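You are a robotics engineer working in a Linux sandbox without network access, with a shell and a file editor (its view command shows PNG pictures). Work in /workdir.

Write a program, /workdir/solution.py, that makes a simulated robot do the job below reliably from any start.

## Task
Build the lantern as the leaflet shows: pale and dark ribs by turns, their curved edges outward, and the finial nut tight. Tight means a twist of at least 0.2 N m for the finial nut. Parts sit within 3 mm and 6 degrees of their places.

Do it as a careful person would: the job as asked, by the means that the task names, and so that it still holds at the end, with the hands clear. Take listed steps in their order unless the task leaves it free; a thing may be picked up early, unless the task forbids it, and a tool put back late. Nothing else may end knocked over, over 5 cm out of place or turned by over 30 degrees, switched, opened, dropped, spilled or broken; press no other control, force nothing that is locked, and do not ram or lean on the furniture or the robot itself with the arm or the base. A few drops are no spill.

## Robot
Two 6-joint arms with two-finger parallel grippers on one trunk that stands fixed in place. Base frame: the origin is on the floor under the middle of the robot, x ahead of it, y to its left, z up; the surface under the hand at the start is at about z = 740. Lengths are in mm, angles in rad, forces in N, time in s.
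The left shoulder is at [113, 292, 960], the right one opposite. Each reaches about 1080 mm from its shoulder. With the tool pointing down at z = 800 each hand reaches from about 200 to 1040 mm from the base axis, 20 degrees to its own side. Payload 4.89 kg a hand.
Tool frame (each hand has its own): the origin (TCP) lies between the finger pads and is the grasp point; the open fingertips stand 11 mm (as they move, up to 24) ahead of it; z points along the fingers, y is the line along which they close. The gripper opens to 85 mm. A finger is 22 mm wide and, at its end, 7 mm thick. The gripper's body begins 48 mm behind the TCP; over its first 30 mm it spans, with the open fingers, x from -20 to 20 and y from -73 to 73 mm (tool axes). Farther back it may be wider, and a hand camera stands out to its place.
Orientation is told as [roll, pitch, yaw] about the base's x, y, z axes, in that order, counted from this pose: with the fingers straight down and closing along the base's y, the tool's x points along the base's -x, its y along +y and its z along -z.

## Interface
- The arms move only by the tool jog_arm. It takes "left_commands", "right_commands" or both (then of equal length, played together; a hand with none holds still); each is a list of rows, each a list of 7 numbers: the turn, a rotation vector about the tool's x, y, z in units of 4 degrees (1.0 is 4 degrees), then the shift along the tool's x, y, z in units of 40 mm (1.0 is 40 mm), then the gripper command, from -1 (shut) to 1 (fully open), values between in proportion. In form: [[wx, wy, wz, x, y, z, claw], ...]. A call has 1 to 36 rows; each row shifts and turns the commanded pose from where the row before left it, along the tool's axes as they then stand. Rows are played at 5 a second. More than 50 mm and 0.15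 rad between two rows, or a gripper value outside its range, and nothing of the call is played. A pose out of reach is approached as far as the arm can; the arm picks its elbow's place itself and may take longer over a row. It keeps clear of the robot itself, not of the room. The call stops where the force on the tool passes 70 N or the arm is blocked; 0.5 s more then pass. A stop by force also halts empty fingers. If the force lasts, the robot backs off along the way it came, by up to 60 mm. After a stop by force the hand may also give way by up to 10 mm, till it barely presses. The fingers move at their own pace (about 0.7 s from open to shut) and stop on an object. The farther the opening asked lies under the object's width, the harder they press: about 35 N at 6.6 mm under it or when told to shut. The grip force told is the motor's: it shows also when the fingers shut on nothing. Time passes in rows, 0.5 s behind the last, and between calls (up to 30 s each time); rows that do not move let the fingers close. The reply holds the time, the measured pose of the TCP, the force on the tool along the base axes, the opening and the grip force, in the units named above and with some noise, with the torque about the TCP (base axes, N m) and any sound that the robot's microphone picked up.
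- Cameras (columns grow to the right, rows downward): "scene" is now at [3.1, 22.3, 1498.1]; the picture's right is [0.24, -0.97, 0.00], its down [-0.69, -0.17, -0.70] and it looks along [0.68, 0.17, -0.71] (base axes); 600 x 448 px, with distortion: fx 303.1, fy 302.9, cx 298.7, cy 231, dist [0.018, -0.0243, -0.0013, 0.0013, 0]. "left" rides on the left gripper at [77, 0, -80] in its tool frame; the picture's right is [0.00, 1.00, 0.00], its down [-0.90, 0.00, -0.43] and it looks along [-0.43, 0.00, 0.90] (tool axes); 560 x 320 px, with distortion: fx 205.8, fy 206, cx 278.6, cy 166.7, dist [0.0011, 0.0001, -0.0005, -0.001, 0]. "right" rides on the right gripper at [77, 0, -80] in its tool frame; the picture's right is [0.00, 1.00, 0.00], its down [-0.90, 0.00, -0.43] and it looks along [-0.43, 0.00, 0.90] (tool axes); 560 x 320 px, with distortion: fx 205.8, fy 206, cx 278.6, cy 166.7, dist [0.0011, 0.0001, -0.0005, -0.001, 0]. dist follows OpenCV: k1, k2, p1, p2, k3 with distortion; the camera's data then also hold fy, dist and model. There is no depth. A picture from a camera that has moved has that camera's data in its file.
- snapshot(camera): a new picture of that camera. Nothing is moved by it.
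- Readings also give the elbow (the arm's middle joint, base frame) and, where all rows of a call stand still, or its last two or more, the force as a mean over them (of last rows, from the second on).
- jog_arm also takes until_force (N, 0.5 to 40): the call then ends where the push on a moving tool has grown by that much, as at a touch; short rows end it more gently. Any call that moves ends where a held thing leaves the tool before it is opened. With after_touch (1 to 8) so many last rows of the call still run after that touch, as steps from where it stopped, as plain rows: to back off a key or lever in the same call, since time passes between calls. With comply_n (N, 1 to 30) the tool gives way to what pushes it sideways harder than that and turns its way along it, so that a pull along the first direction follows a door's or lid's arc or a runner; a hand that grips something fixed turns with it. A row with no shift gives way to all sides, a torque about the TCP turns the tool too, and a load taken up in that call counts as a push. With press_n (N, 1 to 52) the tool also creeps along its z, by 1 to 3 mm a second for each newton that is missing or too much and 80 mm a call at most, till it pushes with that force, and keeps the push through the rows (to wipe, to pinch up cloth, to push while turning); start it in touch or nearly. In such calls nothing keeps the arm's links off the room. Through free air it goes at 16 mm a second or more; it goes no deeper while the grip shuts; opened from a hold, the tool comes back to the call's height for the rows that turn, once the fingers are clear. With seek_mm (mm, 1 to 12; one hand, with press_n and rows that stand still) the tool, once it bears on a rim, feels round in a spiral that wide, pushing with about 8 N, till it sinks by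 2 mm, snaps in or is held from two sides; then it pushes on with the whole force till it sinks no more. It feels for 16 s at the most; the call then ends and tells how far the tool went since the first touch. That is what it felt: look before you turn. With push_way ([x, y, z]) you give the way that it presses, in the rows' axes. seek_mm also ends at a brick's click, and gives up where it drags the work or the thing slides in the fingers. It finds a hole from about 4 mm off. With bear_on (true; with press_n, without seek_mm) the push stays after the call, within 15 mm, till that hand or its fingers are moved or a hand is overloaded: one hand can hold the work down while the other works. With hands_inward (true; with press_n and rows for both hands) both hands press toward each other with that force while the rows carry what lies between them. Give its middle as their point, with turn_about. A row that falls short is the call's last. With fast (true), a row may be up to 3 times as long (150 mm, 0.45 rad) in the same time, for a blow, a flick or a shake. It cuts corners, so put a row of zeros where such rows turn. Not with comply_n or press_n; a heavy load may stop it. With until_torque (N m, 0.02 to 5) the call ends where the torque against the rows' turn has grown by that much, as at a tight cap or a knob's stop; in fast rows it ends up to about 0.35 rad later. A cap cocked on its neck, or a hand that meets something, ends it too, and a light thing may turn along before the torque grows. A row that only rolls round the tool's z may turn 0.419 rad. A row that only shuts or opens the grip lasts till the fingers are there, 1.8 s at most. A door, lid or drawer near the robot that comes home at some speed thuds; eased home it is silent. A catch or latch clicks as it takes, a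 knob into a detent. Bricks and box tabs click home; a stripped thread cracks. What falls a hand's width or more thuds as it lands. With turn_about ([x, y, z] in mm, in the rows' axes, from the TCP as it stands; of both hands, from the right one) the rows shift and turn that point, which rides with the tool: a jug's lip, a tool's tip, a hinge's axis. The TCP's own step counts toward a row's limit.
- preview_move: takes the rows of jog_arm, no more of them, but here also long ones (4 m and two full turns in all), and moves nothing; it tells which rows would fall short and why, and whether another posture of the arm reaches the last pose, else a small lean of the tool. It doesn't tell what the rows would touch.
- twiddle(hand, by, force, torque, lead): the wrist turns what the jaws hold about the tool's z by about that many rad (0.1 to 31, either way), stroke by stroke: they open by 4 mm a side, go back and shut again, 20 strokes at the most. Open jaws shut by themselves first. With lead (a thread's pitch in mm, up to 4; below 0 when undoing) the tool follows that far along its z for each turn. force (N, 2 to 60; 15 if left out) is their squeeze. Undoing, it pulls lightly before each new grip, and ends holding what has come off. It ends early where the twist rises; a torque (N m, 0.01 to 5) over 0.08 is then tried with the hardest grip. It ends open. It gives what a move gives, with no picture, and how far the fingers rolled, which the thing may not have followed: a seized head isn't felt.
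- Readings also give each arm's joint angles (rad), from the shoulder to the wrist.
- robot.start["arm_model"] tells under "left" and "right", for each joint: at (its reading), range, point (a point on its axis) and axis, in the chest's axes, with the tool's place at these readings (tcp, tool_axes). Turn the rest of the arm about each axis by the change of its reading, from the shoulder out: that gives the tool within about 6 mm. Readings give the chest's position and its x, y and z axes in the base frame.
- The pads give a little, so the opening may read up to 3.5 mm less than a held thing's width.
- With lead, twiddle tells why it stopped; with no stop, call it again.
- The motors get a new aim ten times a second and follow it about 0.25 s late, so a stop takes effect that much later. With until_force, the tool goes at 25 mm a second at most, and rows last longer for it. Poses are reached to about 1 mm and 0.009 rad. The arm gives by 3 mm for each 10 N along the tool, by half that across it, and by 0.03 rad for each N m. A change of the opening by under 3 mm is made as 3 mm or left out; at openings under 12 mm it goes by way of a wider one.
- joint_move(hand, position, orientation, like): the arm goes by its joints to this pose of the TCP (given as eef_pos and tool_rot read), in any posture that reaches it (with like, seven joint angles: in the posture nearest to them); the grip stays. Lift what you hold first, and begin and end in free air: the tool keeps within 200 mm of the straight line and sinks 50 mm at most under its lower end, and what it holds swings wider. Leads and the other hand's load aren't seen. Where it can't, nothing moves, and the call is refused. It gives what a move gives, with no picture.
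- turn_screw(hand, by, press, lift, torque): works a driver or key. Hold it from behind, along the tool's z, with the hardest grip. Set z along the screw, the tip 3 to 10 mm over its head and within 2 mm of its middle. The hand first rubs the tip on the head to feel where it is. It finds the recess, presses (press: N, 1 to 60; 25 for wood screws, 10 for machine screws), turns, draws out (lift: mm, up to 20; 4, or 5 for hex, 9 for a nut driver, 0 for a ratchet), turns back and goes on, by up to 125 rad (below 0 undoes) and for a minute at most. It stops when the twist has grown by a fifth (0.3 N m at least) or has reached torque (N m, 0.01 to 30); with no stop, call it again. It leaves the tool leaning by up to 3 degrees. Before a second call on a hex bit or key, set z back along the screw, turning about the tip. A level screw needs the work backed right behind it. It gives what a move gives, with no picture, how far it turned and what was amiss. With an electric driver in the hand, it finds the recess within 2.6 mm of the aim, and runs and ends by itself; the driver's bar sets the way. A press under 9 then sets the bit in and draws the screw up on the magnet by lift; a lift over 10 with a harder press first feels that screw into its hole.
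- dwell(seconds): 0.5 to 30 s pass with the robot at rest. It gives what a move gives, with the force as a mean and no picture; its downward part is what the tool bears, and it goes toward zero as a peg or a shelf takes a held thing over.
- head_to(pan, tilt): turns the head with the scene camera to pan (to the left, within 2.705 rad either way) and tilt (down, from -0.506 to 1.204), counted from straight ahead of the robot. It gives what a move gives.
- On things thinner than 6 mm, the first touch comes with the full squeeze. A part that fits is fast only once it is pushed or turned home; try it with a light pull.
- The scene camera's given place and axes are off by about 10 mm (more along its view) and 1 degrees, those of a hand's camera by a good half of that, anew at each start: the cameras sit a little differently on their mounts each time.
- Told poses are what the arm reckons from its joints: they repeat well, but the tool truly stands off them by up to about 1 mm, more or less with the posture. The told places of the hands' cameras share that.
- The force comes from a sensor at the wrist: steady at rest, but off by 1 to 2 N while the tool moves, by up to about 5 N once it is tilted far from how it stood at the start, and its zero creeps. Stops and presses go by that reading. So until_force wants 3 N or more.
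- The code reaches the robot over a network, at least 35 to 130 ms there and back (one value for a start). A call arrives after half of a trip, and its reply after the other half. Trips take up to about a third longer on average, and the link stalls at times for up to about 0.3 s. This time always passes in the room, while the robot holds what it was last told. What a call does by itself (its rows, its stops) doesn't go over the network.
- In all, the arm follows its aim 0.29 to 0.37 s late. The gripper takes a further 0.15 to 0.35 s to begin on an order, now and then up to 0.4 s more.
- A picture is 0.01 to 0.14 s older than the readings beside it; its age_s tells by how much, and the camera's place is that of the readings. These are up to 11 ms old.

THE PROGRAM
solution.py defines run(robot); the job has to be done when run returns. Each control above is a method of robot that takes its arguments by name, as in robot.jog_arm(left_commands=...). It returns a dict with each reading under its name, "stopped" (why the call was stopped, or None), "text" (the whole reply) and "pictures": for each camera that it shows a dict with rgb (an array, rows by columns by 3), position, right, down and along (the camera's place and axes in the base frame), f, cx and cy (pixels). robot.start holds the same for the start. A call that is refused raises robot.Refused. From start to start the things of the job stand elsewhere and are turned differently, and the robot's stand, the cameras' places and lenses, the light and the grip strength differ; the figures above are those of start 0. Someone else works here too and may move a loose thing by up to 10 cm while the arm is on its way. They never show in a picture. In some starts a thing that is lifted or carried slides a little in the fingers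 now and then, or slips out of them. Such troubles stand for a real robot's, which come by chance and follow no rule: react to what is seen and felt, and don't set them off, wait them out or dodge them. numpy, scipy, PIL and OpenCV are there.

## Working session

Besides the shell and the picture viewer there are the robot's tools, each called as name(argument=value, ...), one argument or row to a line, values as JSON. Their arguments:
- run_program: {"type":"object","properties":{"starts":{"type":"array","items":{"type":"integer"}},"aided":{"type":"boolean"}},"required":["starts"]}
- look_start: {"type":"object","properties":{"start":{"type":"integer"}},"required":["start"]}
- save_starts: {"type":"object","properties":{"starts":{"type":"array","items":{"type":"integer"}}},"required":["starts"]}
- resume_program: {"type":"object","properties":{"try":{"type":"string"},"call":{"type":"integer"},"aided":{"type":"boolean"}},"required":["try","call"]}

Start 0 reads:
t: 0.0
left_eef_pos: [531.9, 470.2, 1053.4]
left_tool_rot: [0.0, 0.0, 0.0]
left_contact_force: [-0.1, 0.0, 0.1]
left_moment: [0.0, -0.01, -0.01]
left_finger_gap: 85.2
left_finger_force: 0.1
left_joint angles: [-0.393, -0.063, 0.0, 1.862, 1.799, 1.571, -0.393]
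left_elbow: [38.1, 403.0, 1384.1]
right_eef_pos: [559.7, 24.0, 1020.3]
right_tool_rot: [0.0, 0.0, 0.0]
right_contact_force: [0.1, -0.2, -0.1]
right_moment: [0.02, 0.01, 0.0]
right_finger_gap: 85.2
right_finger_force: 0.1
right_joint angles: [0.525, 0.419, 0.0, 1.374, 1.791, 1.571, 0.525]
right_elbow: [206.0, -326.9, 1348.0]
chest position: [0.1, -0.1, 960.0]
chest axes: [[1.0, 0.0, 0.0], [0.0, 1.0, 0.0], [0.0, 0.0, 1.0]]
head pan, tilt: [0.246, 0.789]
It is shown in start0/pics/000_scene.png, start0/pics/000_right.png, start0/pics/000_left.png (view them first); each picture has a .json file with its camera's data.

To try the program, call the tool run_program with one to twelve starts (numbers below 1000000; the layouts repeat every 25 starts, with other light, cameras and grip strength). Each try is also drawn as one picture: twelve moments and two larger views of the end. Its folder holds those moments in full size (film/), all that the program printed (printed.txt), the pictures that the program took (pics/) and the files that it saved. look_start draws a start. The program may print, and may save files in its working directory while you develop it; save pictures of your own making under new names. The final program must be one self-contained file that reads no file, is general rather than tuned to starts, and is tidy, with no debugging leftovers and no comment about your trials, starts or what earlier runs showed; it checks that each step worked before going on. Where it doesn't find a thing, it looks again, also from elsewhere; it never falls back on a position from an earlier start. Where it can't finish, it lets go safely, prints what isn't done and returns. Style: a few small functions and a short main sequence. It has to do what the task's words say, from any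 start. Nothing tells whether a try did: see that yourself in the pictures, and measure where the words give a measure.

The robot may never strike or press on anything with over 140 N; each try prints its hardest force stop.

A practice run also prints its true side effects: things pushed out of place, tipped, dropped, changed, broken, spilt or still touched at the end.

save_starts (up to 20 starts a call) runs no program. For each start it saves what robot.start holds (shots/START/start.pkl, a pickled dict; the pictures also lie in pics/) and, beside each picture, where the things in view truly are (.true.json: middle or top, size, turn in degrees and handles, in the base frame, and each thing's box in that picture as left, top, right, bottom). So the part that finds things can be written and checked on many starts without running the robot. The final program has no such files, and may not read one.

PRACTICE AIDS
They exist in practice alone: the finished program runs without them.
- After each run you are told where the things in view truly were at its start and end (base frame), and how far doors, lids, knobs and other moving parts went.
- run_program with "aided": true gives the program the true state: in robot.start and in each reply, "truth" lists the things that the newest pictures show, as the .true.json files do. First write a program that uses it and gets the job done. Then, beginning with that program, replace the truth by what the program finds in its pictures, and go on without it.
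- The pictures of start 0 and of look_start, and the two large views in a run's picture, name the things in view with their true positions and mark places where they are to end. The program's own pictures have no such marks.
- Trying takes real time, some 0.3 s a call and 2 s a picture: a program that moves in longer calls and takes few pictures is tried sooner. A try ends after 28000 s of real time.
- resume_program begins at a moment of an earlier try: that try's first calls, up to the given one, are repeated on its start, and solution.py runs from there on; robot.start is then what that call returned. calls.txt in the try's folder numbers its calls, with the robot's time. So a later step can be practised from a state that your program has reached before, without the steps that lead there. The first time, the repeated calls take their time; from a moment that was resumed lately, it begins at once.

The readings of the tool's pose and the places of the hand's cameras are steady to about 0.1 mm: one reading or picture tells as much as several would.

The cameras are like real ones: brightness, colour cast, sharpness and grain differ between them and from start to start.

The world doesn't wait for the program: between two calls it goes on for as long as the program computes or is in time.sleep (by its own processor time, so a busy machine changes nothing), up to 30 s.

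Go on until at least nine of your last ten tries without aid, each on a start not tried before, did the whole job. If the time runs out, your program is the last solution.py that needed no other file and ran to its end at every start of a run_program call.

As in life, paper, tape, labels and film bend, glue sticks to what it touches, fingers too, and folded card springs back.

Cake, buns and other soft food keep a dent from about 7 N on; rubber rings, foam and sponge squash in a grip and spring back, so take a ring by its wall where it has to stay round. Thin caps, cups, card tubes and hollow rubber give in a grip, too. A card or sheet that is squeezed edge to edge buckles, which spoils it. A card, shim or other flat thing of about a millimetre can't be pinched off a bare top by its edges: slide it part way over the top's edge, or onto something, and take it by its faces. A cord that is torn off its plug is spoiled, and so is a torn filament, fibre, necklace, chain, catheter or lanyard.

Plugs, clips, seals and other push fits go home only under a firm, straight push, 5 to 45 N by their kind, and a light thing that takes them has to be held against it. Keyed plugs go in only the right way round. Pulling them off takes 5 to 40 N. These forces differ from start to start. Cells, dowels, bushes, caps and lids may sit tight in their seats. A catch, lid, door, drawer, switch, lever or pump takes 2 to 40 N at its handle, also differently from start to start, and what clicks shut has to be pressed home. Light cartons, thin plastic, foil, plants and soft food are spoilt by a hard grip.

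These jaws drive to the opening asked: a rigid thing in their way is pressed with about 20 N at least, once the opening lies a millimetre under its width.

```bash
cd /workdir; ls -laR . | head -50; cat start0/pics/*.json; nproc; free -g; python3 -c "import cv2, scipy, numpy; print(cv2.__version__, scipy.__version__, numpy.__version__)"; python3 --version
```

```text
.:
total 16
drwxr-xr-x  4 agent agent 4096 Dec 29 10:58 .
drwxr-xr-x 22 root  root  4096 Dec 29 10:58 ..
drwxr-xr-x  2 agent agent 4096 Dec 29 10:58 pics
drwxr-xr-x  3 agent agent 4096 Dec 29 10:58 start0

./pics:
total 8
drwxr-xr-x 2 agent agent 4096 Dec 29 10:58 .
drwxr-xr-x 4 agent agent 4096 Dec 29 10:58 ..

./start0:
total 12
drwxr-xr-x 3 agent agent 4096 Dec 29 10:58 .
drwxr-xr-x 4 agent agent 4096 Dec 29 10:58 ..
drwxr-xr-x 2 agent agent 4096 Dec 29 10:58 pics

./start0/pics:
total 1028
drwxr-xr-x 2 agent agent   4096 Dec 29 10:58 .
drwxr-xr-x 3 agent agent   4096 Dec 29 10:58 ..
-rw-r--r-- 1 agent agent    273 Jan  1  1970 000_left.json
-rw-r--r-- 1 agent agent 250709 Jan  1  1970 000_left.png
-rw-r--r-- 1 agent agent    269 Jan  1  1970 000_right.json
-rw-r--r-- 1 agent agent 278835 Jan  1  1970 000_right.png
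-rw-r--r-- 1 agent agent    270 Jan  1  1970 000_scene.json
-rw-r--r-- 1 agent agent 491824 Jan  1  1970 000_scene.png
{"position": [455.0, 470.0, 1133.6], "right": [0.0004, 1.0, -0.0004], "down": [0.9029, -0.0002, 0.4298], "along": [0.4298, -0.0006, -0.9029], "f": 205.8, "cx": 278.6, "cy": 166.7, "fy": 206.0, "dist": [0.0011, 0.0001, -0.0005, -0.001, 0], "model": "radial", "age_s": 0.081}{"position": [482.9, 23.5, 1099.0], "right": [0.001, 1.0, -0.0004], "down": [0.9033, -0.0008, 0.429], "along": [0.429, -0.0008, -0.9033], "f": 205.8, "cx": 278.6, "cy": 166.7, "fy": 206.0, "dist": [0.0011, 0.0001, -0.0005, -0.001, 0], "model": "radial", "age_s": 0.095}{"position": [3.1, 22.3, 1498.1], "right": [0.2429, -0.9701, 0.0], "down": [-0.6879, -0.1722, -0.705], "along": [0.6839, 0.1712, -0.7092], "f": 303.1, "cx": 298.7, "cy": 231.0, "fy": 302.9, "dist": [0.018, -0.0243, -0.0013, 0.0013, 0], "model": "radial", "age_s": 0.085}2
               total        used        free      shared  buff/cache   available
Mem:               3           0           3           0           0           3
Swap:              0           0           0
4.12.0 1.16.1 2.3.5
Python 3.13.15
```

View /workdir/start0/pics/000_scene.png

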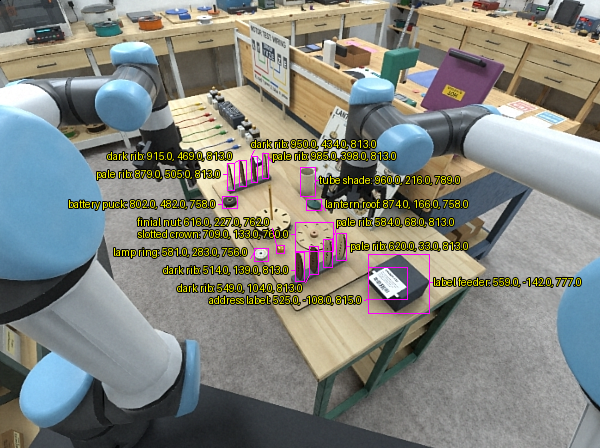

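View /workdir/start0/pics/000_right.png

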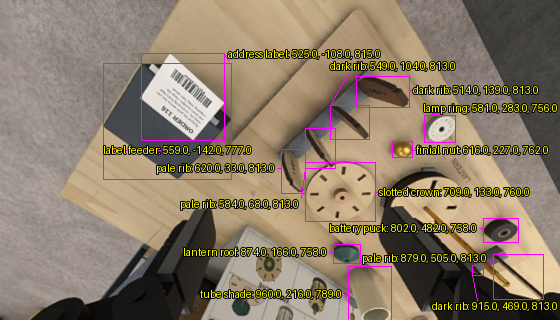

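View /workdir/start0/pics/000_left.png

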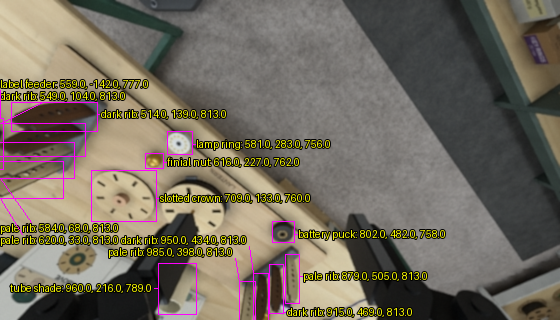

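save_starts(
  starts=[0,1,2,3,4,5,6,7,8,9,10,11,12,13,14,15,16,17,18,19],
)

```text
shots/0: start.pkl, pics/000_scene.true.json, pics/000_right.true.json, pics/000_left.true.json
shots/1: start.pkl, pics/000_scene.true.json, pics/000_right.true.json, pics/000_left.true.json
shots/2: start.pkl, pics/000_scene.true.json, pics/000_right.true.json, pics/000_left.true.json
shots/3: start.pkl, pics/000_scene.true.json, pics/000_right.true.json, pics/000_left.true.json
shots/4: start.pkl, pics/000_scene.true.json, pics/000_right.true.json, pics/000_left.true.json
shots/5: start.pkl, pics/000_scene.true.json, pics/000_right.true.json, pics/000_left.true.json
shots/6: start.pkl, pics/000_scene.true.json, pics/000_right.true.json, pics/000_left.true.json
shots/7: start.pkl, pics/000_scene.true.json, pics/000_right.true.json, pics/000_left.true.json
shots/8: start.pkl, pics/000_scene.true.json, pics/000_right.true.json, pics/000_left.true.json
shots/9: start.pkl, pics/000_scene.true.json, pics/000_right.true.json, pics/000_left.true.json
shots/10: start.pkl, pics/000_scene.true.json, pics/000_right.true.json, pics/000_left.true.json
shots/11: start.pkl, pics/000_scene.true.json, pics/000_right.true.json, pics/000_left.true.json
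shots/12: start.pkl, pics/000_scene.true.json, pics/000_right.true.json, pics/000_left.true.json
shots/13: start.pkl, pics/000_scene.true.json, pics/000_right.true.json, pics/000_left.true.json
shots/14: start.pkl, pics/000_scene.true.json, pics/000_right.true.json, pics/000_left.true.json
shots/15: start.pkl, pics/000_scene.true.json, pics/000_right.true.json, pics/000_left.true.json
shots/16: start.pkl, pics/000_scene.true.json, pics/000_right.true.json, pics/000_left.true.json
shots/17: start.pkl, pics/000_scene.true.json, pics/000_right.true.json, pics/000_left.true.json
shots/18: start.pkl, pics/000_scene.true.json, pics/000_right.true.json, pics/000_left.true.json
shots/19: start.pkl, pics/000_scene.true.json, pics/000_right.true.json, pics/000_left.true.json
```

look_start(
  start=1,
)

```text
t: 0.0
left_eef_pos: [430.7, 515.3, 1096.9]
left_tool_rot: [-0.004, 0.0, 0.002]
left_contact_force: [-0.1, 0.0, 0.1]
left_moment: [0.0, -0.01, 0.0]
left_finger_gap: 85.0
left_finger_force: 0.1
left_joint angles: [-0.611, -0.318, 0.0, 1.951, 1.632, 1.569, -0.609]
left_elbow: [-44.0, 338.0, 1363.8]
right_eef_pos: [559.7, -7.3, 1075.2]
right_tool_rot: [0.0, 0.0, 0.0]
right_contact_force: [0.0, -0.2, 0.0]
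right_moment: [0.03, 0.0, 0.0]
right_finger_gap: 85.0
right_finger_force: 0.1
right_joint angles: [0.482, 0.347, 0.0, 1.332, 1.677, 1.571, 0.482]
right_elbow: [185.0, -347.0, 1360.2]
chest position: [-0.1, 0.1, 959.8]
chest axes: [[1.0, 0.0, 0.0], [0.0, 1.0, 0.0], [0.0, 0.0, 1.0]]
head pan, tilt: [0.23, 0.791]
pictures: runs/002_start1/pics/000_scene.png, runs/002_start1/pics/000_right.png, runs/002_start1/pics/000_left.png
```

save_starts(
  starts=[20,21,22,23,24,25,26,27,28,29],
)

```text
shots/20: start.pkl, pics/000_scene.true.json, pics/000_right.true.json, pics/000_left.true.json
shots/21: start.pkl, pics/000_scene.true.json, pics/000_right.true.json, pics/000_left.true.json
shots/22: start.pkl, pics/000_scene.true.json, pics/000_right.true.json, pics/000_left.true.json
shots/23: start.pkl, pics/000_scene.true.json, pics/000_right.true.json, pics/000_left.true.json
shots/24: start.pkl, pics/000_scene.true.json, pics/000_right.true.json, pics/000_left.true.json
shots/25: start.pkl, pics/000_scene.true.json, pics/000_right.true.json, pics/000_left.true.json
shots/26: start.pkl, pics/000_scene.true.json, pics/000_right.true.json, pics/000_left.true.json
shots/27: start.pkl, pics/000_scene.true.json, pics/000_right.true.json, pics/000_left.true.json
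shots/28: start.pkl, pics/000_scene.true.json, pics/000_right.true.json, pics/000_left.true.json
shots/29: start.pkl, pics/000_scene.true.json, pics/000_right.true.json, pics/000_left.true.json
```

```bash
cd /workdir; ls -R shots/0; cat shots/0/pics/000_scene.true.json; echo; cat shots/0/pics/000_right.true.json; python3 -c "
import pickle
d=pickle.load(open('shots/0/start.pkl','rb'))
for k,v in d.items():
    if k=='pictures':
        for c,p in v.items(): print(c,{a:(b if a!='rgb' else b.shape) for a,b in p.items()})
    else: print(k,':',v)
"
```

```text
shots/0:
pics
start.pkl

shots/0/pics:
000_left.json
000_left.png
000_left.true.json
000_right.json
000_right.png
000_right.true.json
000_scene.json
000_scene.png
000_scene.true.json
{"time_s": 0.0, "things": [{"name": "battery puck", "centre": [802.0, 482.0, 758.0], "size": [51.0, 51.0, 17.0], "yaw": 50.0, "tilt": 0, "foot_top_z": [750.0, 767.0], "box": [222, 196, 237, 208]}, {"name": "lamp ring", "centre": [581.0, 283.0, 756.0], "size": [42.0, 42.0, 12.0], "yaw": -13.0, "tilt": 0, "foot_top_z": [750.0, 762.0], "box": [254, 248, 268, 261]}, {"name": "tube shade", "centre": [960.0, 216.0, 789.0], "size": [59.0, 59.0, 98.0], "yaw": 27.0, "tilt": 0, "foot_top_z": [740.0, 838.0], "box": [300, 167, 315, 196]}, {"name": "pale rib", "centre": [879.0, 505.0, 813.0], "size": [35.0, 6.0, 124.0], "yaw": 45.0, "tilt": 0, "foot_top_z": [751.0, 875.0], "box": [227, 163, 234, 190]}, {"name": "dark rib", "centre": [549.0, 104.0, 813.0], "size": [35.0, 6.0, 124.0], "yaw": -135.0, "tilt": 0, "foot_top_z": [751.0, 875.0], "box": [309, 246, 318, 274]}, {"name": "pale rib", "centre": [584.0, 68.0, 813.0], "size": [35.0, 6.0, 124.0], "yaw": -135.0, "tilt": 0, "foot_top_z": [751.0, 875.0], "box": [323, 239, 332, 267]}, {"name": "dark rib",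 "centre": [915.0, 469.0, 813.0], "size": [35.0, 6.0, 124.0], "yaw": 45.0, "tilt": 0, "foot_top_z": [751.0, 875.0], "box": [239, 160, 246, 186]}, {"name": "pale rib", "centre": [985.0, 398.0, 813.0], "size": [35.0, 6.0, 124.0], "yaw": 45.0, "tilt": 0, "foot_top_z": [751.0, 875.0], "box": [262, 153, 268, 178]}, {"name": "dark rib", "centre": [514.0, 139.0, 813.0], "size": [35.0, 6.0, 124.0], "yaw": -135.0, "tilt": 0, "foot_top_z": [751.0, 875.0], "box": [295, 252, 304, 281]}, {"name": "pale rib", "centre": [620.0, 33.0, 813.0], "size": [35.0, 6.0, 124.0], "yaw": -135.0, "tilt": 0, "foot_top_z": [751.0, 875.0], "box": [336, 233, 346, 260]}, {"name": "dark rib", "centre": [950.0, 434.0, 813.0], "size": [35.0, 6.0, 124.0], "yaw": 45.0, "tilt": 0, "foot_top_z": [751.0, 875.0], "box": [251, 156, 257, 182]}, {"name": "slotted crown", "centre": [709.0, 133.0, 760.0], "size": [132.0, 132.0, 20.0], "yaw": -135.0, "tilt": 0, "foot_top_z": [750.0, 770.0], "box": [295, 222, 333, 251]}, {"name": "lantern roof", "centre": [874.0, 166.0, 758.0], "size": [58.0, 58.0, 22.0], "yaw": 84.0, "tilt": 14, "foot_top_z": [737.0, 778.0], "box": [306, 199, 321, 210]}, {"name": "finial nut", "centre": [616.0, 227.0, 762.0], "size": [27.0, 27.0, 24.0], "yaw": -40.0, "tilt": 0, "foot_top_z": [750.0, 774.0], "box": [276, 245, 284, 253]}, {"name": "address label", "centre": [525.0, -108.0, 815.0], "size": [80.0, 70.0, 0.0], "yaw": -135.0, "tilt": 0, "foot_top_z": [815.0, 816.0], "box": [368, 267, 407, 299]}, {"name": "label feeder", "centre": [559.0, -142.0, 777.0], "size": [120.0, 118.0, 75.0], "yaw": -135.0, "tilt": 0, "foot_top_z": [740.0, 815.0], "box": [368, 254, 429, 313]}]}
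{"time_s": 0.0, "things": [{"name": "battery puck", "centre": [802.0, 482.0, 758.0], "size": [51.0, 51.0, 17.0], "yaw": 50.0, "tilt": 0, "foot_top_z": [750.0, 767.0], "box": [483, 218, 518, 242]}, {"name": "lamp ring", "centre": [581.0, 283.0, 756.0], "size": [42.0, 42.0, 12.0], "yaw": -13.0, "tilt": 0, "foot_top_z": [750.0, 762.0], "box": [424, 115, 455, 142]}, {"name": "tube shade", "centre": [960.0, 216.0, 789.0], "size": [59.0, 59.0, 98.0], "yaw": 27.0, "tilt": 0, "foot_top_z": [740.0, 838.0], "box": [348, 266, 391, 324]}, {"name": "pale rib", "centre": [879.0, 505.0, 813.0], "size": [35.0, 6.0, 124.0], "yaw": 45.0, "tilt": 0, "foot_top_z": [751.0, 875.0], "box": [493, 254, 543, 299]}, {"name": "dark rib", "centre": [549.0, 104.0, 813.0], "size": [35.0, 6.0, 124.0], "yaw": -135.0, "tilt": 0, "foot_top_z": [751.0, 875.0], "box": [330, 105, 369, 139]}, {"name": "pale rib", "centre": [584.0, 68.0, 813.0], "size": [35.0, 6.0, 124.0], "yaw": -135.0, "tilt": 0, "foot_top_z": [751.0, 875.0], "box": [305, 128, 335, 168]}, {"name": "dark rib", "centre": [915.0, 469.0, 813.0], "size": [35.0, 6.0, 124.0], "yaw": 45.0, "tilt": 0, "foot_top_z": [751.0, 875.0], "box": [472, 265, 483, 275]}, {"name": "pale rib", "centre": [985.0, 398.0, 813.0], "size": [35.0, 6.0, 124.0], "yaw": 45.0, "tilt": 0, "foot_top_z": [751.0, 875.0]}, {"name": "dark rib", "centre": [514.0, 139.0, 813.0], "size": [35.0, 6.0, 124.0], "yaw": -135.0, "tilt": 0, "foot_top_z": [751.0, 875.0], "box": [356, 76, 409, 107]}, {"name": "pale rib", "centre": [620.0, 33.0, 813.0], "size": [35.0, 6.0, 124.0], "yaw": -135.0, "tilt": 0, "foot_top_z": [751.0, 875.0], "box": [281, 149, 305, 193]}, {"name": "dark rib", "centre": [950.0, 434.0, 813.0], "size": [35.0, 6.0, 124.0], "yaw": 45.0, "tilt": 0, "foot_top_z": [751.0, 875.0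]}, {"name": "slotted crown", "centre": [709.0, 133.0, 760.0], "size": [132.0, 132.0, 20.0], "yaw": -135.0, "tilt": 0, "foot_top_z": [750.0, 770.0], "box": [305, 162, 375, 221]}, {"name": "lantern roof", "centre": [874.0, 166.0, 758.0], "size": [58.0, 58.0, 22.0], "yaw": 84.0, "tilt": 14, "foot_top_z": [737.0, 778.0], "box": [333, 244, 360, 263]}, {"name": "finial nut", "centre": [616.0, 227.0, 762.0], "size": [27.0, 27.0, 24.0], "yaw": -40.0, "tilt": 0, "foot_top_z": [750.0, 774.0], "box": [392, 141, 412, 157]}, {"name": "address label", "centre": [525.0, -108.0, 815.0], "size": [80.0, 70.0, 0.0], "yaw": -135.0, "tilt": 0, "foot_top_z": [815.0, 816.0], "box": [141, 53, 224, 140]}, {"name": "label feeder", "centre": [559.0, -142.0, 777.0], "size": [120.0, 118.0, 75.0], "yaw": -135.0, "tilt": 0, "foot_top_z": [740.0, 815.0], "box": [103, 63, 231, 179]}]}stopped : None
text : t: 0.0
left_eef_pos: [531.9, 470.2, 1053.4]
left_tool_rot: [0.0, 0.0, 0.0]
left_contact_force: [-0.1, 0.0, 0.1]
left_moment: [0.0, -0.01, -0.01]
left_finger_gap: 85.2
left_finger_force: 0.1
left_joint angles: [-0.393, -0.063, 0.0, 1.862, 1.799, 1.571, -0.393]
left_elbow: [38.1, 403.0, 1384.1]
right_eef_pos: [559.7, 24.0, 1020.3]
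right_tool_rot: [0.0, 0.0, 0.0]
right_contact_force: [0.1, -0.2, -0.1]
right_moment: [0.02, 0.01, 0.0]
right_finger_gap: 85.2
right_finger_force: 0.1
right_joint angles: [0.525, 0.419, 0.0, 1.374, 1.791, 1.571, 0.525]
right_elbow: [206.0, -326.9, 1348.0]
chest position: [0.1, -0.1, 960.0]
chest axes: [[1.0, 0.0, 0.0], [0.0, 1.0, 0.0], [0.0, 0.0, 1.0]]
head pan, tilt: [0.246, 0.789]
t : 0.0
left_eef_pos : [531.9, 470.2, 1053.4]
left_tool_rot : [0.0, 0.0, 0.0]
left_contact_force : [-0.1, 0.0, 0.1]
left_moment : [0.0, -0.01, -0.01]
left_finger_gap : 85.2
left_finger_force : 0.1
left_joint angles : [-0.393, -0.063, 0.0, 1.862, 1.799, 1.571, -0.393]
left_elbow : [38.1, 403.0, 1384.1]
right_eef_pos : [559.7, 24.0, 1020.3]
right_tool_rot : [0.0, 0.0, 0.0]
right_contact_force : [0.1, -0.2, -0.1]
right_moment : [0.02, 0.01, 0.0]
right_finger_gap : 85.2
right_finger_force : 0.1
right_joint angles : [0.525, 0.419, 0.0, 1.374, 1.791, 1.571, 0.525]
right_elbow : [206.0, -326.9, 1348.0]
chest position : [0.1, -0.1, 960.0]
chest axes : [[1.0, 0.0, 0.0], [0.0, 1.0, 0.0], [0.0, 0.0, 1.0]]
head pan, tilt : [0.246, 0.789]
scene {'position': array([   3.1,   22.3, 1498.1]), 'right': array([ 0.2429, -0.9701,  0.    ]), 'down': array([-0.6879, -0.1722, -0.705 ]), 'along': array([ 0.6839,  0.1712, -0.7092]), 'f': 303.1, 'cx': 298.7, 'cy': 231.0, 'fy': 302.9, 'dist': array([ 0.018 , -0.0243, -0.0013,  0.0013,  0.    ]), 'model': 'radial', 'age_s': 0.085, 'rgb': (448, 600, 3)}
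right {'position': array([ 482.9,   23.5, 1099. ]), 'right': array([ 1.e-03,  1.e+00, -4.e-04]), 'down': array([ 9.033e-01, -8.000e-04,  4.290e-01]), 'along': array([ 4.290e-01, -8.000e-04, -9.033e-01]), 'f': 205.8, 'cx': 278.6, 'cy': 166.7, 'fy': 206.0, 'dist': array([ 0.0011,  0.0001, -0.0005, -0.001 ,  0.    ]), 'model': 'radial', 'age_s': 0.095, 'rgb': (320, 560, 3)}
left {'position': array([ 455. ,  470. , 1133.6]), 'right': array([ 4.e-04,  1.e+00, -4.e-04]), 'down': array([ 9.029e-01, -2.000e-04,  4.298e-01]), 'along': array([ 4.298e-01, -6.000e-04, -9.029e-01]), 'f': 205.8, 'cx': 278.6, 'cy': 166.7, 'fy': 206.0, 'dist': array([ 0.0011,  0.0001, -0.0005, -0.001 ,  0.    ]), 'model': 'radial', 'age_s': 0.081, 'rgb': (320, 560, 3)}
arm_model : {'left': {'at': [-0.39235, -0.06318, 0.00017, 1.86209, 1.79943, 1.57045, -0.39218], 'range': [[-2.96706, 2.96706], [-1.65806, 1.95477], [0.0, 0.0], [0.03491, 2.86234], [-1.15192, 4.76475], [-2.96706, 2.96706], [-3.05433, 3.05433]], 'point': [[60.0, 420.0, 0.0], [112.8, 292.5, 0.0], [112.8, 292.5, 0.0], [37.9, 403.3, 424.2], [390.7, 549.3, 335.5], [439.3, 431.9, 335.5], [531.8, 470.1, 235.6]], 'axis': [[0.0, 0.0, -1.0], [-0.3823, 0.924, 0.0], [0.0, 0.0, 0.0], [-0.3823, 0.924, 0.0], [0.3823, -0.924, 0.0], [0.924, 0.3823, 0.0005], [-0.0006, 0.0002, 1.0]], 'slides': [False, False, False, False, False, False, False], 'tcp': [531.8, 470.1, 93.5], 'tool_axes': [[-1.0, -0.0002, -0.0006], [-0.0002, 1.0, -0.0002], [0.0006, -0.0002, -1.0]]}, 'right': {'at': [0.52482, 0.41853, 0.0, 1.37357, 1.79141, 1.5708, 0.52482], 'range': [[-2.96706, 2.96706], [-1.65806, 1.95477], [0.0, 0.0], [0.03491, 2.86234], [-1.15192, 4.76475], [-2.96706, 2.96706], [-3.05433, 3.05433]], 'point': [[60.0, -420.0, 0.0], [-9.1, -300.6, 0.0], [-9.1, -300.6, 0.0], [206.0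, -327.4, 388.3], [537.0, -135.8, 302.3], [473.3, -25.9, 302.3], [559.8, 24.2, 202.2]], 'axis': [[0.0, 0.0, 1.0], [-0.501, 0.8655, 0.0], [0.0, 0.0, 0.0], [-0.501, 0.8655, 0.0], [0.501, -0.8655, 0.0], [-0.8655, -0.501, 0.0006], [-0.0005, -0.0003, -1.0]], 'slides': [False, False, False, False, False, False, False], 'tcp': [559.8, 24.1, 60.2], 'tool_axes': [[-1.0, 0.0001, 0.0005], [0.0001, 1.0, -0.0003], [-0.0005, -0.0003, -1.0]]}}
```

View /workdir/runs/002_start1/pics/000_scene.png

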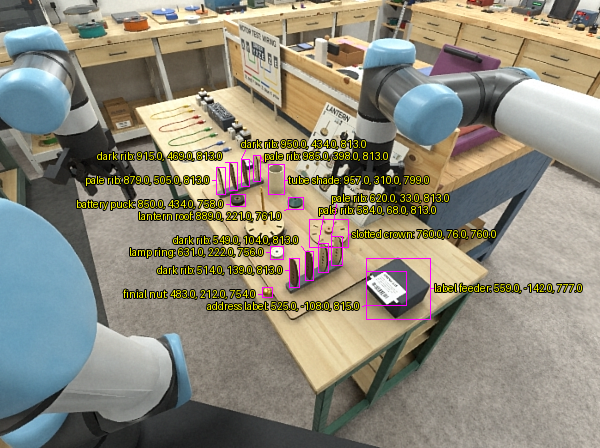

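```bash
cd /workdir; mkdir -p dev; cat > dev/tab.py <<'E'
import json,pickle
for s in range(30):
    T={}
    for c in ['scene','left','right']:
        for t in json.load(open(f'shots/{s}/pics/000_{c}.true.json'))['things']:
            T[(t['name'],tuple(t['centre']))]=t
    d=pickle.load(open(f'shots/{s}/start.pkl','rb'))
    print('==',s,d['left_eef_pos'],d['right_eef_pos'],d['head pan, tilt'] if 'head pan, tilt' in d else '', d['pictures']['scene']['position'], round(d['pictures']['scene']['f']), round(d['pictures']['left']['f']), round(d['pictures']['right']['f']))
    for k in sorted(T):
        t=T[k]
        if 'label' in k[0]: continue
        if 'rib' in k[0]:
            print('  ',k[0][0],[int(x) for x in t['centre']],int(t['yaw']),end=';')
    print()
    for k in sorted(T):
        t=T[k]
        if 'rib' not in k[0] and 'address' not in k[0]:
            print('  ',k[0].split()[-1],[int(x) for x in t['centre']],[int(x) for x in t['size'][::2]],int(t['yaw']),t['tilt'],end=';')
    print()
E
python3 dev/tab.py
```

```text
== 0 [531.9, 470.2, 1053.4] [559.7, 24.0, 1020.3] [0.246, 0.789] [   3.1   22.3 1498.1] 303 206 206
   d [514, 139, 813] -135;   d [549, 104, 813] -135;   d [915, 469, 813] 45;   d [950, 434, 813] 45;   p [584, 68, 813] -135;   p [620, 33, 813] -135;   p [879, 505, 813] 45;   p [985, 398, 813] 45;
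   puck [802, 482, 758] [51, 17] 50 0;   nut [616, 227, 762] [27, 24] -40 0;   feeder [559, -142, 777] [120, 75] -135 0;   ring [581, 283, 756] [42, 12] -13 0;   roof [874, 166, 758] [58, 22] 84 14;   crown [709, 133, 760] [132, 20] -135 0;   shade [960, 216, 789] [59, 98] 27 0;
== 1 [430.7, 515.3, 1096.9] [559.7, -7.3, 1075.2] [0.23, 0.791] [   3.2   20.9 1497.9] 314 206 206
   d [514, 139, 813] -135;   d [549, 104, 813] -135;   d [915, 469, 813] 45;   d [950, 434, 813] 45;   p [584, 68, 813] -135;   p [620, 33, 813] -135;   p [879, 505, 813] 45;   p [985, 398, 813] 45;
   puck [850, 434, 758] [51, 17] 33 0;   nut [483, 212, 754] [27, 24] -33 14;   feeder [559, -142, 777] [120, 75] -135 0;   ring [631, 222, 756] [42, 12] 99 0;   roof [889, 221, 761] [58, 22] -95 0;   crown [760, 76, 760] [132, 20] 116 0;   shade [957, 310, 799] [59, 98] 108 0;
== 2 [557.7, 471.7, 1057.2] [560.4, 2.6, 1014.1] [0.258, 0.826] [7.0000e-01 2.2900e+01 1.4948e+03] 272 206 206
   d [514, 139, 813] -135;   d [549, 104, 813] -135;   d [915, 469, 813] 45;   d [950, 434, 813] 45;   p [584, 68, 813] -135;   p [620, 33, 813] -135;   p [879, 505, 813] 45;   p [985, 398, 813] 45;
   puck [826, 383, 758] [51, 17] 94 0;   nut [592, 288, 762] [27, 24] 39 0;   feeder [559, -142, 777] [120, 75] -135 0;   ring [438, 103, 756] [42, 12] -138 0;   roof [917, 221, 759] [58, 22] -59 18;   crown [823, 133, 760] [132, 20] -144 9;   shade [1050, 264, 769] [59, 98] 47 90;
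== 3 [440.4, 442.9, 1094.3] [560.0, 10.2, 1036.6] [0.192, 0.791] [   4.    17.4 1497.9] 323 206 206
   d [514, 139, 813] -135;   d [549, 104, 813] -135;   d [915, 469, 813] 45;   d [950, 434, 813] 45;   p [584, 68, 813] -135;   p [620, 33, 813] -135;   p [879, 505, 813] 45;   p [985, 398, 813] 45;
   puck [894, 368, 758] [51, 17] 136 0;   nut [540, 271, 752] [27, 24] 169 0;   feeder [559, -142, 777] [120, 75] -135 0;   ring [620, 151, 756] [42, 12] 149 0;   roof [919, 179, 751] [58, 22] -108 0;   crown [752, 80, 760] [132, 20] 117 0;   shade [935, 303, 799] [59, 98] -140 0;
== 4 [538.0, 452.5, 1027.5] [559.3, -32.7, 1044.1] [0.232, 0.78] [   3.8   21.2 1498.9] 316 206 206
   d [514, 139, 813] -135;   d [549, 104, 813] -135;   d [915, 469, 813] 45;   d [950, 434, 813] 45;   p [584, 68, 813] -135;   p [620, 33, 813] -135;   p [879, 505, 813] 45;   p [985, 398, 813] 45;
   puck [863, 423, 758] [51, 17] 130 0;   nut [525, 220, 762] [27, 24] 104 0;   feeder [559, -142, 777] [120, 75] -135 0;   ring [612, 338, 752] [42, 12] 178 19;   roof [893, 178, 757] [58, 22] 57 12;   crown [771, 42, 757] [132, 20] -56 6;   shade [931, 349, 799] [59, 98] -21 0;
== 5 [488.5, 451.1, 1000.7] [560.2, 6.3, 1002.9] [0.346, 0.761] [   1.8   31.7 1500.6] 288 206 206
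   d [549, 174, 813] -135;   d [584, 139, 813] -135;   d [950, 505, 813] 45;   d [985, 469, 813] 45;   p [620, 104, 813] -135;   p [655, 68, 813] -135;   p [915, 540, 813] 45;   p [1021, 434, 813] 45;
   puck [851, 414, 758] [51, 17] -25 0;   nut [651, 250, 762] [27, 24] 35 0;   feeder [595, -107, 777] [120, 75] -135 0;   ring [576, 309, 752] [42, 12] 19 16;   roof [1068, 366, 758] [58, 22] -34 16;   crown [744, 168, 760] [132, 20] -135 0;   shade [853, 247, 799] [59, 98] -159 0;
== 6 [453.0, 461.4, 1003.9] [559.0, 43.9, 1073.5] [0.248, 0.817] [1.4000e+00 2.2100e+01 1.4955e+03] 288 206 206
   d [514, 139, 813] -135;   d [549, 104, 813] -135;   d [915, 469, 813] 45;   d [950, 434, 813] 45;   p [584, 68, 813] -135;   p [620, 33, 813] -135;   p [879, 505, 813] 45;   p [985, 398, 813] 45;
   puck [743, 476, 755] [51, 17] 113 15;   nut [502, 206, 762] [27, 24] -90 0;   feeder [559, -142, 777] [120, 75] -135 0;   ring [491, 24, 752] [42, 12] -144 16;   roof [919, 351, 761] [58, 22] -120 0;   crown [738, 74, 760] [132, 20] 126 0;   shade [1055, 269, 769] [59, 98] -134 90;
== 7 [607.7, 482.8, 1001.2] [560.3, -13.0, 1092.7] [0.222, 0.778] [   4.1   20.3 1499. ] 296 206 206
   d [549, 104, 813] -135;   d [584, 68, 813] -135;   d [950, 434, 813] 45;   d [985, 398, 813] 45;   p [620, 33, 813] -135;   p [655, -2, 813] -135;   p [915, 469, 813] 45;   p [1021, 363, 813] 45;
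   puck [869, 333, 758] [51, 17] -17 0;   nut [657, 165, 762] [27, 24] 105 0;   feeder [595, -177, 777] [120, 75] -135 0;   ring [536, 188, 753] [42, 12] -173 21;   roof [1055, 274, 757] [58, 22] -103 13;   crown [884, 109, 758] [132, 20] 31 7;   shade [930, 265, 799] [59, 98] -135 0;
== 8 [476.4, 611.6, 1016.8] [557.3, 59.0, 1044.6] [0.311, 0.782] [   1.8   28.2 1498.7] 297 206 206
   d [514, 210, 813] -135;   d [549, 174, 813] -135;   d [915, 540, 813] 45;   d [950, 505, 813] 45;   p [584, 139, 813] -135;   p [620, 104, 813] -135;   p [879, 575, 813] 45;   p [985, 469, 813] 45;
   puck [883, 432, 758] [51, 17] 130 0;   nut [606, 293, 762] [27, 24] -101 0;   feeder [559, -71, 777] [120, 75] -135 0;   ring [723, 517, 753] [42, 12] 134 20;   roof [921, 329, 761] [58, 22] 91 0;   crown [784, 163, 759] [132, 20] -47 8;   shade [1093, 415, 789] [59, 98] -167 0;
== 9 [471.6, 531.1, 1081.9] [560.0, 24.9, 1037.5] [0.286, 0.784] [   2.4   26.  1498.6] 304 206 206
   d [514, 139, 813] -135;   d [549, 104, 813] -135;   d [915, 469, 813] 45;   d [950, 434, 813] 45;   p [584, 68, 813] -135;   p [620, 33, 813] -135;   p [879, 505, 813] 45;   p [985, 398, 813] 45;
   puck [881, 407, 758] [51, 17] -27 0;   nut [511, 216, 762] [27, 24] -99 0;   feeder [559, -142, 777] [120, 75] -135 0;   ring [660, 164, 756] [42, 12] 102 0;   roof [851, 247, 761] [58, 22] 113 0;   crown [779, 88, 760] [132, 20] -41 8;   shade [1045, 366, 799] [59, 98] 50 0;
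== 10 [409.8, 504.3, 1100.7] [559.5, -27.9, 1051.9] [0.264, 0.784] [   2.9   24.  1498.6] 328 206 206
   d [514, 139, 813] -135;   d [549, 104, 813] -135;   d [915, 469, 813] 45;   d [950, 434, 813] 45;   p [584, 68, 813] -135;   p [620, 33, 813] -135;   p [879, 505, 813] 45;   p [985, 398, 813] 45;
   puck [715, 449, 754] [51, 17] 168 14;   nut [555, 262, 762] [27, 24] -81 0;   feeder [559, -142, 777] [120, 75] -135 0;   ring [639, 185, 756] [42, 12] 145 0;   roof [1019, 274, 751] [58, 22] -37 0;   crown [767, 89, 760] [132, 20] -157 0;   shade [884, 320, 799] [59, 98] 90 0;
== 11 [384.1, 514.3, 1033.7] [471.4, 51.1, 1078.7] [0.361, 0.805] [-1.0000e+00  3.2100e+01  1.4966e+03] 267 206 206
   d [514, 210, 813] -135;   d [549, 174, 813] -135;   d [915, 540, 813] 45;   d [950, 505, 813] 45;   p [584, 139, 813] -135;   p [620, 104, 813] -135;   p [879, 575, 813] 45;   p [985, 469, 813] 45;
   puck [806, 529, 758] [51, 17] -115 0;   nut [479, 279, 754] [27, 24] 72 14;   feeder [559, -71, 777] [120, 75] -135 0;   ring [486, 130, 756] [42, 12] 85 0;   roof [876, 186, 751] [58, 22] -80 0;   crown [709, 204, 760] [132, 20] -135 0;   shade [919, 337, 799] [59, 98] -43 0;
== 12 [443.8, 485.4, 1073.5] [472.9, -34.2, 1104.3] [0.016, 0.672] [1.1800e+01 1.5000e+00 1.5092e+03] 305 206 206
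   d [514, 139, 813] -135;   d [549, 104, 813] -135;   d [915, 469, 813] 45;   d [950, 434, 813] 45;   p [584, 68, 813] -135;   p [620, 33, 813] -135;   p [879, 505, 813] 45;   p [985, 398, 813] 45;
   puck [986, 494, 758] [51, 17] 92 0;   nut [598, 239, 762] [27, 24] -17 0;   feeder [559, -142, 777] [120, 75] -135 0;   ring [835, 343, 756] [42, 12] -43 0;   roof [926, 310, 761] [58, 22] 28 0;   crown [709, 133, 760] [132, 20] -135 0;   shade [797, 47, 789] [59, 98] -140 0;
== 13 [458.6, 387.7, 1095.0] [473.4, 27.3, 1008.6] [0.239, 0.801] [   2.5   21.7 1496.9] 321 206 206
   d [549, 174, 813] -135;   d [584, 139, 813] -135;   d [950, 505, 813] 45;   d [985, 469, 813] 45;   p [620, 104, 813] -135;   p [655, 68, 813] -135;   p [915, 540, 813] 45;   p [1021, 434, 813] 45;
   puck [663, 395, 755] [51, 17] -180 15;   nut [588, 292, 762] [27, 24] 48 0;   feeder [595, -107, 777] [120, 75] -135 0;   ring [468, 124, 752] [42, 12] -22 19;   roof [948, 217, 751] [58, 22] 24 0;   crown [713, -12, 757] [132, 20] 52 6;   shade [1041, 373, 799] [59, 98] 145 0;
== 14 [491.6, 574.6, 1082.9] [465.8, 88.6, 1001.8] [0.476, 0.775] [  -3.7   42.4 1499.3] 314 206 206
   d [478, 245, 813] -135;   d [514, 210, 813] -135;   d [879, 575, 813] 45;   d [915, 540, 813] 45;   p [549, 174, 813] -135;   p [584, 139, 813] -135;   p [844, 611, 813] 45;   p [950, 505, 813] 45;
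   puck [758, 619, 757] [51, 17] 61 20;   nut [556, 320, 762] [27, 24] 104 0;   feeder [524, -36, 777] [120, 75] -135 0;   ring [815, 471, 756] [42, 12] -153 0;   roof [855, 255, 751] [58, 22] -165 0;   crown [673, 239, 760] [132, 20] -135 0;   shade [927, 348, 795] [59, 98] 167 14;
== 15 [510.8, 542.7, 1014.5] [560.0, -23.7, 1047.5] [0.204, 0.798] [   3.4   18.5 1497.3] 303 206 206
   d [514, 139, 813] -135;   d [549, 104, 813] -135;   d [915, 469, 813] 45;   d [950, 434, 813] 45;   p [584, 68, 813] -135;   p [620, 33, 813] -135;   p [879, 505, 813] 45;   p [985, 398, 813] 45;
   puck [825, 457, 758] [51, 17] -80 0;   nut [550, 221, 762] [27, 24] -144 0;   feeder [559, -142, 777] [120, 75] -135 0;   ring [638, 157, 756] [42, 12] -57 0;   roof [861, 238, 761] [58, 22] 101 0;   crown [747, 71, 760] [132, 20] 148 0;   shade [992, 227, 789] [59, 98] 72 0;
== 16 [404.6, 456.6, 1097.7] [559.9, -22.7, 1055.6] [0.302, 0.778] [   2.2   27.4 1499.1] 274 206 206
   d [514, 139, 813] -135;   d [549, 104, 813] -135;   d [915, 469, 813] 45;   d [950, 434, 813] 45;   p [584, 68, 813] -135;   p [620, 33, 813] -135;   p [879, 505, 813] 45;   p [985, 398, 813] 45;
   puck [689, 420, 755] [51, 17] -53 15;   nut [573, 156, 762] [27, 24] -120 0;   feeder [559, -142, 777] [120, 75] -135 0;   ring [667, 179, 756] [42, 12] -163 0;   roof [875, 235, 761] [58, 22] -28 0;   crown [778, 99, 760] [132, 20] -103 0;   shade [996, 253, 789] [59, 98] 95 0;
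== 17 [446.3, 441.4, 1021.3] [559.4, 30.9, 1046.4] [0.312, 0.778] [   1.9   28.3 1499. ] 313 206 206
   d [514, 139, 813] -135;   d [549, 104, 813] -135;   d [915, 469, 813] 45;   d [950, 434, 813] 45;   p [584, 68, 813] -135;   p [620, 33, 813] -135;   p [879, 505, 813] 45;   p [985, 398, 813] 45;
   puck [793, 477, 758] [51, 17] 95 0;   nut [592, 231, 762] [27, 24] 100 0;   feeder [559, -142, 777] [120, 75] -135 0;   ring [716, 430, 755] [42, 12] 129 29;   roof [923, 206, 757] [58, 22] 124 12;   crown [709, 133, 760] [132, 20] -135 0;   shade [904, 322, 799] [59, 98] -123 0;
== 18 [437.1, 419.7, 1079.7] [560.4, -0.5, 999.1] [0.218, 0.812] [   2.4   19.6 1496. ] 312 206 206
   d [514, 139, 813] -135;   d [549, 104, 813] -135;   d [915, 469, 813] 45;   d [950, 434, 813] 45;   p [584, 68, 813] -135;   p [620, 33, 813] -135;   p [879, 505, 813] 45;   p [985, 398, 813] 45;
   puck [812, 367, 758] [51, 17] 144 0;   nut [595, 235, 762] [27, 24] 132 0;   feeder [559, -142, 777] [120, 75] -135 0;   ring [520, -2, 752] [42, 12] -175 18;   roof [882, 156, 756] [58, 22] -94 10;   crown [762, 59, 758] [132, 20] 111 7;   shade [1090, 372, 795] [59, 98] -1 14;
== 19 [420.0, 475.3, 1003.0] [559.8, 26.2, 1010.9] [0.22, 0.791] [   3.5   20.1 1497.8] 294 206 206
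   d [514, 139, 813] -135;   d [549, 104, 813] -135;   d [915, 469, 813] 45;   d [950, 434, 813] 45;   p [584, 68, 813] -135;   p [620, 33, 813] -135;   p [879, 505, 813] 45;   p [985, 398, 813] 45;
   puck [881, 356, 758] [51, 17] 145 0;   nut [534, 226, 762] [27, 24] -19 0;   feeder [559, -142, 777] [120, 75] -135 0;   ring [628, 233, 756] [42, 12] 106 0;   roof [988, 326, 761] [58, 22] -147 0;   crown [741, 69, 760] [132, 20] -49 0;   shade [891, 171, 794] [59, 98] -148 13;
== 20 [423.5, 489.1, 1057.4] [559.0, -43.1, 1005.0] [0.255, 0.777] [   3.4   23.4 1499.1] 306 206 206
   d [514, 139, 813] -135;   d [549, 104, 813] -135;   d [915, 469, 813] 45;   d [950, 434, 813] 45;   p [584, 68, 813] -135;   p [620, 33, 813] -135;   p [879, 505, 813] 45;   p [985, 398, 813] 45;
   puck [827, 525, 758] [51, 17] -98 0;   nut [583, 165, 762] [27, 24] -135 0;   feeder [559, -142, 777] [120, 75] -135 0;   ring [531, 253, 753] [42, 12] 5 21;   roof [975, 273, 758] [58, 22] 137 15;   crown [706, -9, 758] [132, 20] 49 7;   shade [922, 332, 799] [59, 98] -52 0;
== 21 [499.1, 509.0, 1096.7] [560.1, -14.2, 1040.2] [0.246, 0.84] [1.0000e-01 2.1600e+01 1.4934e+03] 270 206 206
   d [514, 139, 813] -135;   d [549, 104, 813] -135;   d [915, 469, 813] 45;   d [950, 434, 813] 45;   p [584, 68, 813] -135;   p [620, 33, 813] -135;   p [879, 505, 813] 45;   p [985, 398, 813] 45;
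   puck [892, 595, 758] [51, 17] -63 0;   nut [613, 265, 762] [27, 24] 24 0;   feeder [559, -142, 777] [120, 75] -135 0;   ring [443, 157, 755] [42, 12] 107 29;   roof [819, 222, 761] [58, 22] 143 0;   crown [709, 133, 760] [132, 20] -135 0;   shade [1017, 247, 789] [59, 98] -56 0;
== 22 [399.3, 480.0, 1021.3] [559.9, 25.9, 1056.3] [0.288, 0.782] [   2.4   26.2 1498.8] 282 206 206
   d [514, 210, 813] -135;   d [549, 174, 813] -135;   d [915, 540, 813] 45;   d [950, 505, 813] 45;   p [584, 139, 813] -135;   p [620, 104, 813] -135;   p [879, 575, 813] 45;   p [985, 469, 813] 45;
   puck [887, 426, 758] [51, 17] -49 0;   nut [552, 244, 762] [27, 24] -113 0;   feeder [559, -71, 777] [120, 75] -135 0;   ring [635, 297, 756] [42, 12] 81 0;   roof [1038, 399, 757] [58, 22] 29 13;   crown [691, 182, 760] [132, 20] 48 0;   shade [846, 257, 799] [59, 98] 172 0;
== 23 [399.0, 530.3, 1096.5] [560.1, -13.1, 1045.3] [0.297, 0.784] [   2.1   26.9 1498.6] 277 206 206
   d [514, 210, 813] -135;   d [549, 174, 813] -135;   d [915, 540, 813] 45;   d [950, 505, 813] 45;   p [584, 139, 813] -135;   p [620, 104, 813] -135;   p [879, 575, 813] 45;   p [985, 469, 813] 45;
   puck [827, 436, 758] [51, 17] -64 0;   nut [614, 284, 762] [27, 24] -75 0;   feeder [559, -71, 777] [120, 75] -135 0;   ring [487, 252, 756] [42, 12] 56 0;   roof [1034, 423, 761] [58, 22] -54 0;   crown [783, 150, 758] [132, 20] 174 7;   shade [880, 293, 799] [59, 98] -12 0;
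== 24 [563.6, 543.9, 1045.6] [558.9, -39.4, 1041.5] [0.234, 0.78] [   4.4   21.5 1498.1] 297 206 206
   d [514, 139, 813] -135;   d [549, 104, 813] -135;   d [915, 469, 813] 45;   d [950, 434, 813] 45;   p [584, 68, 813] -135;   p [620, 33, 813] -135;   p [879, 505, 813] 45;   p [985, 398, 813] 45;
   puck [851, 371, 758] [51, 17] 86 0;   nut [575, 172, 762] [27, 24] -151 0;   feeder [559, -142, 777] [120, 75] -135 0;   ring [565, 262, 756] [42, 12] -121 0;   foot [728, 290, 840] [132, 180] -135 0;   crown [768, 78, 760] [132, 20] -52 9;   shade [948, 335, 799] [59, 98] 124 0;
== 25 [422.0, 421.2, 1040.0] [560.2, 8.1, 998.4] [0.258, 0.787] [   2.8   23.5 1498.2] 273 206 206
   d [514, 139, 813] -135;   d [549, 104, 813] -135;   d [915, 469, 813] 45;   d [950, 434, 813] 45;   p [584, 68, 813] -135;   p [620, 33, 813] -135;   p [879, 505, 813] 45;   p [985, 398, 813] 45;
   puck [802, 482, 758] [51, 17] 50 0;   nut [616, 227, 762] [27, 24] -40 0;   feeder [559, -142, 777] [120, 75] -135 0;   ring [581, 283, 756] [42, 12] -13 0;   roof [874, 166, 758] [58, 22] 84 14;   crown [709, 133, 760] [132, 20] -135 0;   shade [960, 216, 789] [59, 98] 27 0;
== 26 [446.8, 426.3, 1037.7] [560.2, -16.0, 1059.8] [0.26, 0.794] [   2.4   23.5 1497.5] 266 206 206
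   d [514, 139, 813] -135;   d [549, 104, 813] -135;   d [915, 469, 813] 45;   d [950, 434, 813] 45;   p [584, 68, 813] -135;   p [620, 33, 813] -135;   p [879, 505, 813] 45;   p [985, 398, 813] 45;
   puck [850, 434, 758] [51, 17] 33 0;   nut [483, 212, 754] [27, 24] -33 14;   feeder [559, -142, 777] [120, 75] -135 0;   ring [631, 222, 756] [42, 12] 99 0;   roof [889, 221, 761] [58, 22] -95 0;   crown [760, 76, 760] [132, 20] 116 0;   shade [957, 310, 799] [59, 98] 108 0;
== 27 [469.3, 555.0, 1056.9] [560.5, 16.9, 1039.9] [0.283, 0.819] [4.0000e-01 2.5100e+01 1.4952e+03] 310 206 206
   d [514, 139, 813] -135;   d [549, 104, 813] -135;   d [915, 469, 813] 45;   d [950, 434, 813] 45;   p [584, 68, 813] -135;   p [620, 33, 813] -135;   p [879, 505, 813] 45;   p [985, 398, 813] 45;
   puck [826, 383, 758] [51, 17] 94 0;   nut [592, 288, 762] [27, 24] 39 0;   feeder [559, -142, 777] [120, 75] -135 0;   ring [438, 103, 756] [42, 12] -138 0;   roof [917, 221, 759] [58, 22] -59 18;   crown [823, 133, 760] [132, 20] -144 9;   shade [1050, 264, 769] [59, 98] 47 90;
== 28 [552.9, 477.9, 1042.1] [560.3, -8.3, 1065.6] [0.182, 0.81] [   3.1   16.4 1496.2] 279 206 206
   d [514, 139, 813] -135;   d [549, 104, 813] -135;   d [915, 469, 813] 45;   d [950, 434, 813] 45;   p [584, 68, 813] -135;   p [620, 33, 813] -135;   p [879, 505, 813] 45;   p [985, 398, 813] 45;
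   puck [894, 368, 758] [51, 17] 136 0;   nut [540, 271, 752] [27, 24] 169 0;   feeder [559, -142, 777] [120, 75] -135 0;   ring [620, 151, 756] [42, 12] 149 0;   roof [919, 179, 751] [58, 22] -108 0;   crown [752, 80, 760] [132, 20] 117 0;   shade [935, 303, 799] [59, 98] -140 0;
== 29 [475.1, 547.1, 1061.8] [560.4, -10.5, 1023.4] [0.237, 0.771] [   4.2   21.8 1499.6] 270 206 206
   d [514, 139, 813] -135;   d [549, 104, 813] -135;   d [915, 469, 813] 45;   d [950, 434, 813] 45;   p [584, 68, 813] -135;   p [620, 33, 813] -135;   p [879, 505, 813] 45;   p [985, 398, 813] 45;
   puck [863, 423, 758] [51, 17] 130 0;   nut [525, 220, 762] [27, 24] 104 0;   feeder [559, -142, 777] [120, 75] -135 0;   ring [612, 338, 752] [42, 12] 178 19;   roof [893, 178, 757] [58, 22] 57 12;   crown [771, 42, 757] [132, 20] -56 6;   shade [931, 349, 799] [59, 98] -21 0;
```

```bash
cd /workdir; mkdir -p v; cat > dev/up.py <<'E'
import sys,cv2
# up.py in out scale [x0 y0 x1 y1]
im=cv2.imread(sys.argv[1]); s=float(sys.argv[3])
if len(sys.argv)>4:
    x0,y0,x1,y1=map(int,sys.argv[4:8]); im=im[y0:y1,x0:x1]
cv2.imwrite(sys.argv[2],cv2.resize(im,None,fx=s,fy=s,interpolation=cv2.INTER_CUBIC))
E
python3 dev/up.py shots/1/pics/000_scene.png v/a.png 4 150 60 450 350; python3 dev/up.py shots/0/pics/000_right.png v/b.png 2.5; python3 dev/up.py shots/12/pics/000_scene.png v/c.png 2.2
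```

```text
(no output)
```

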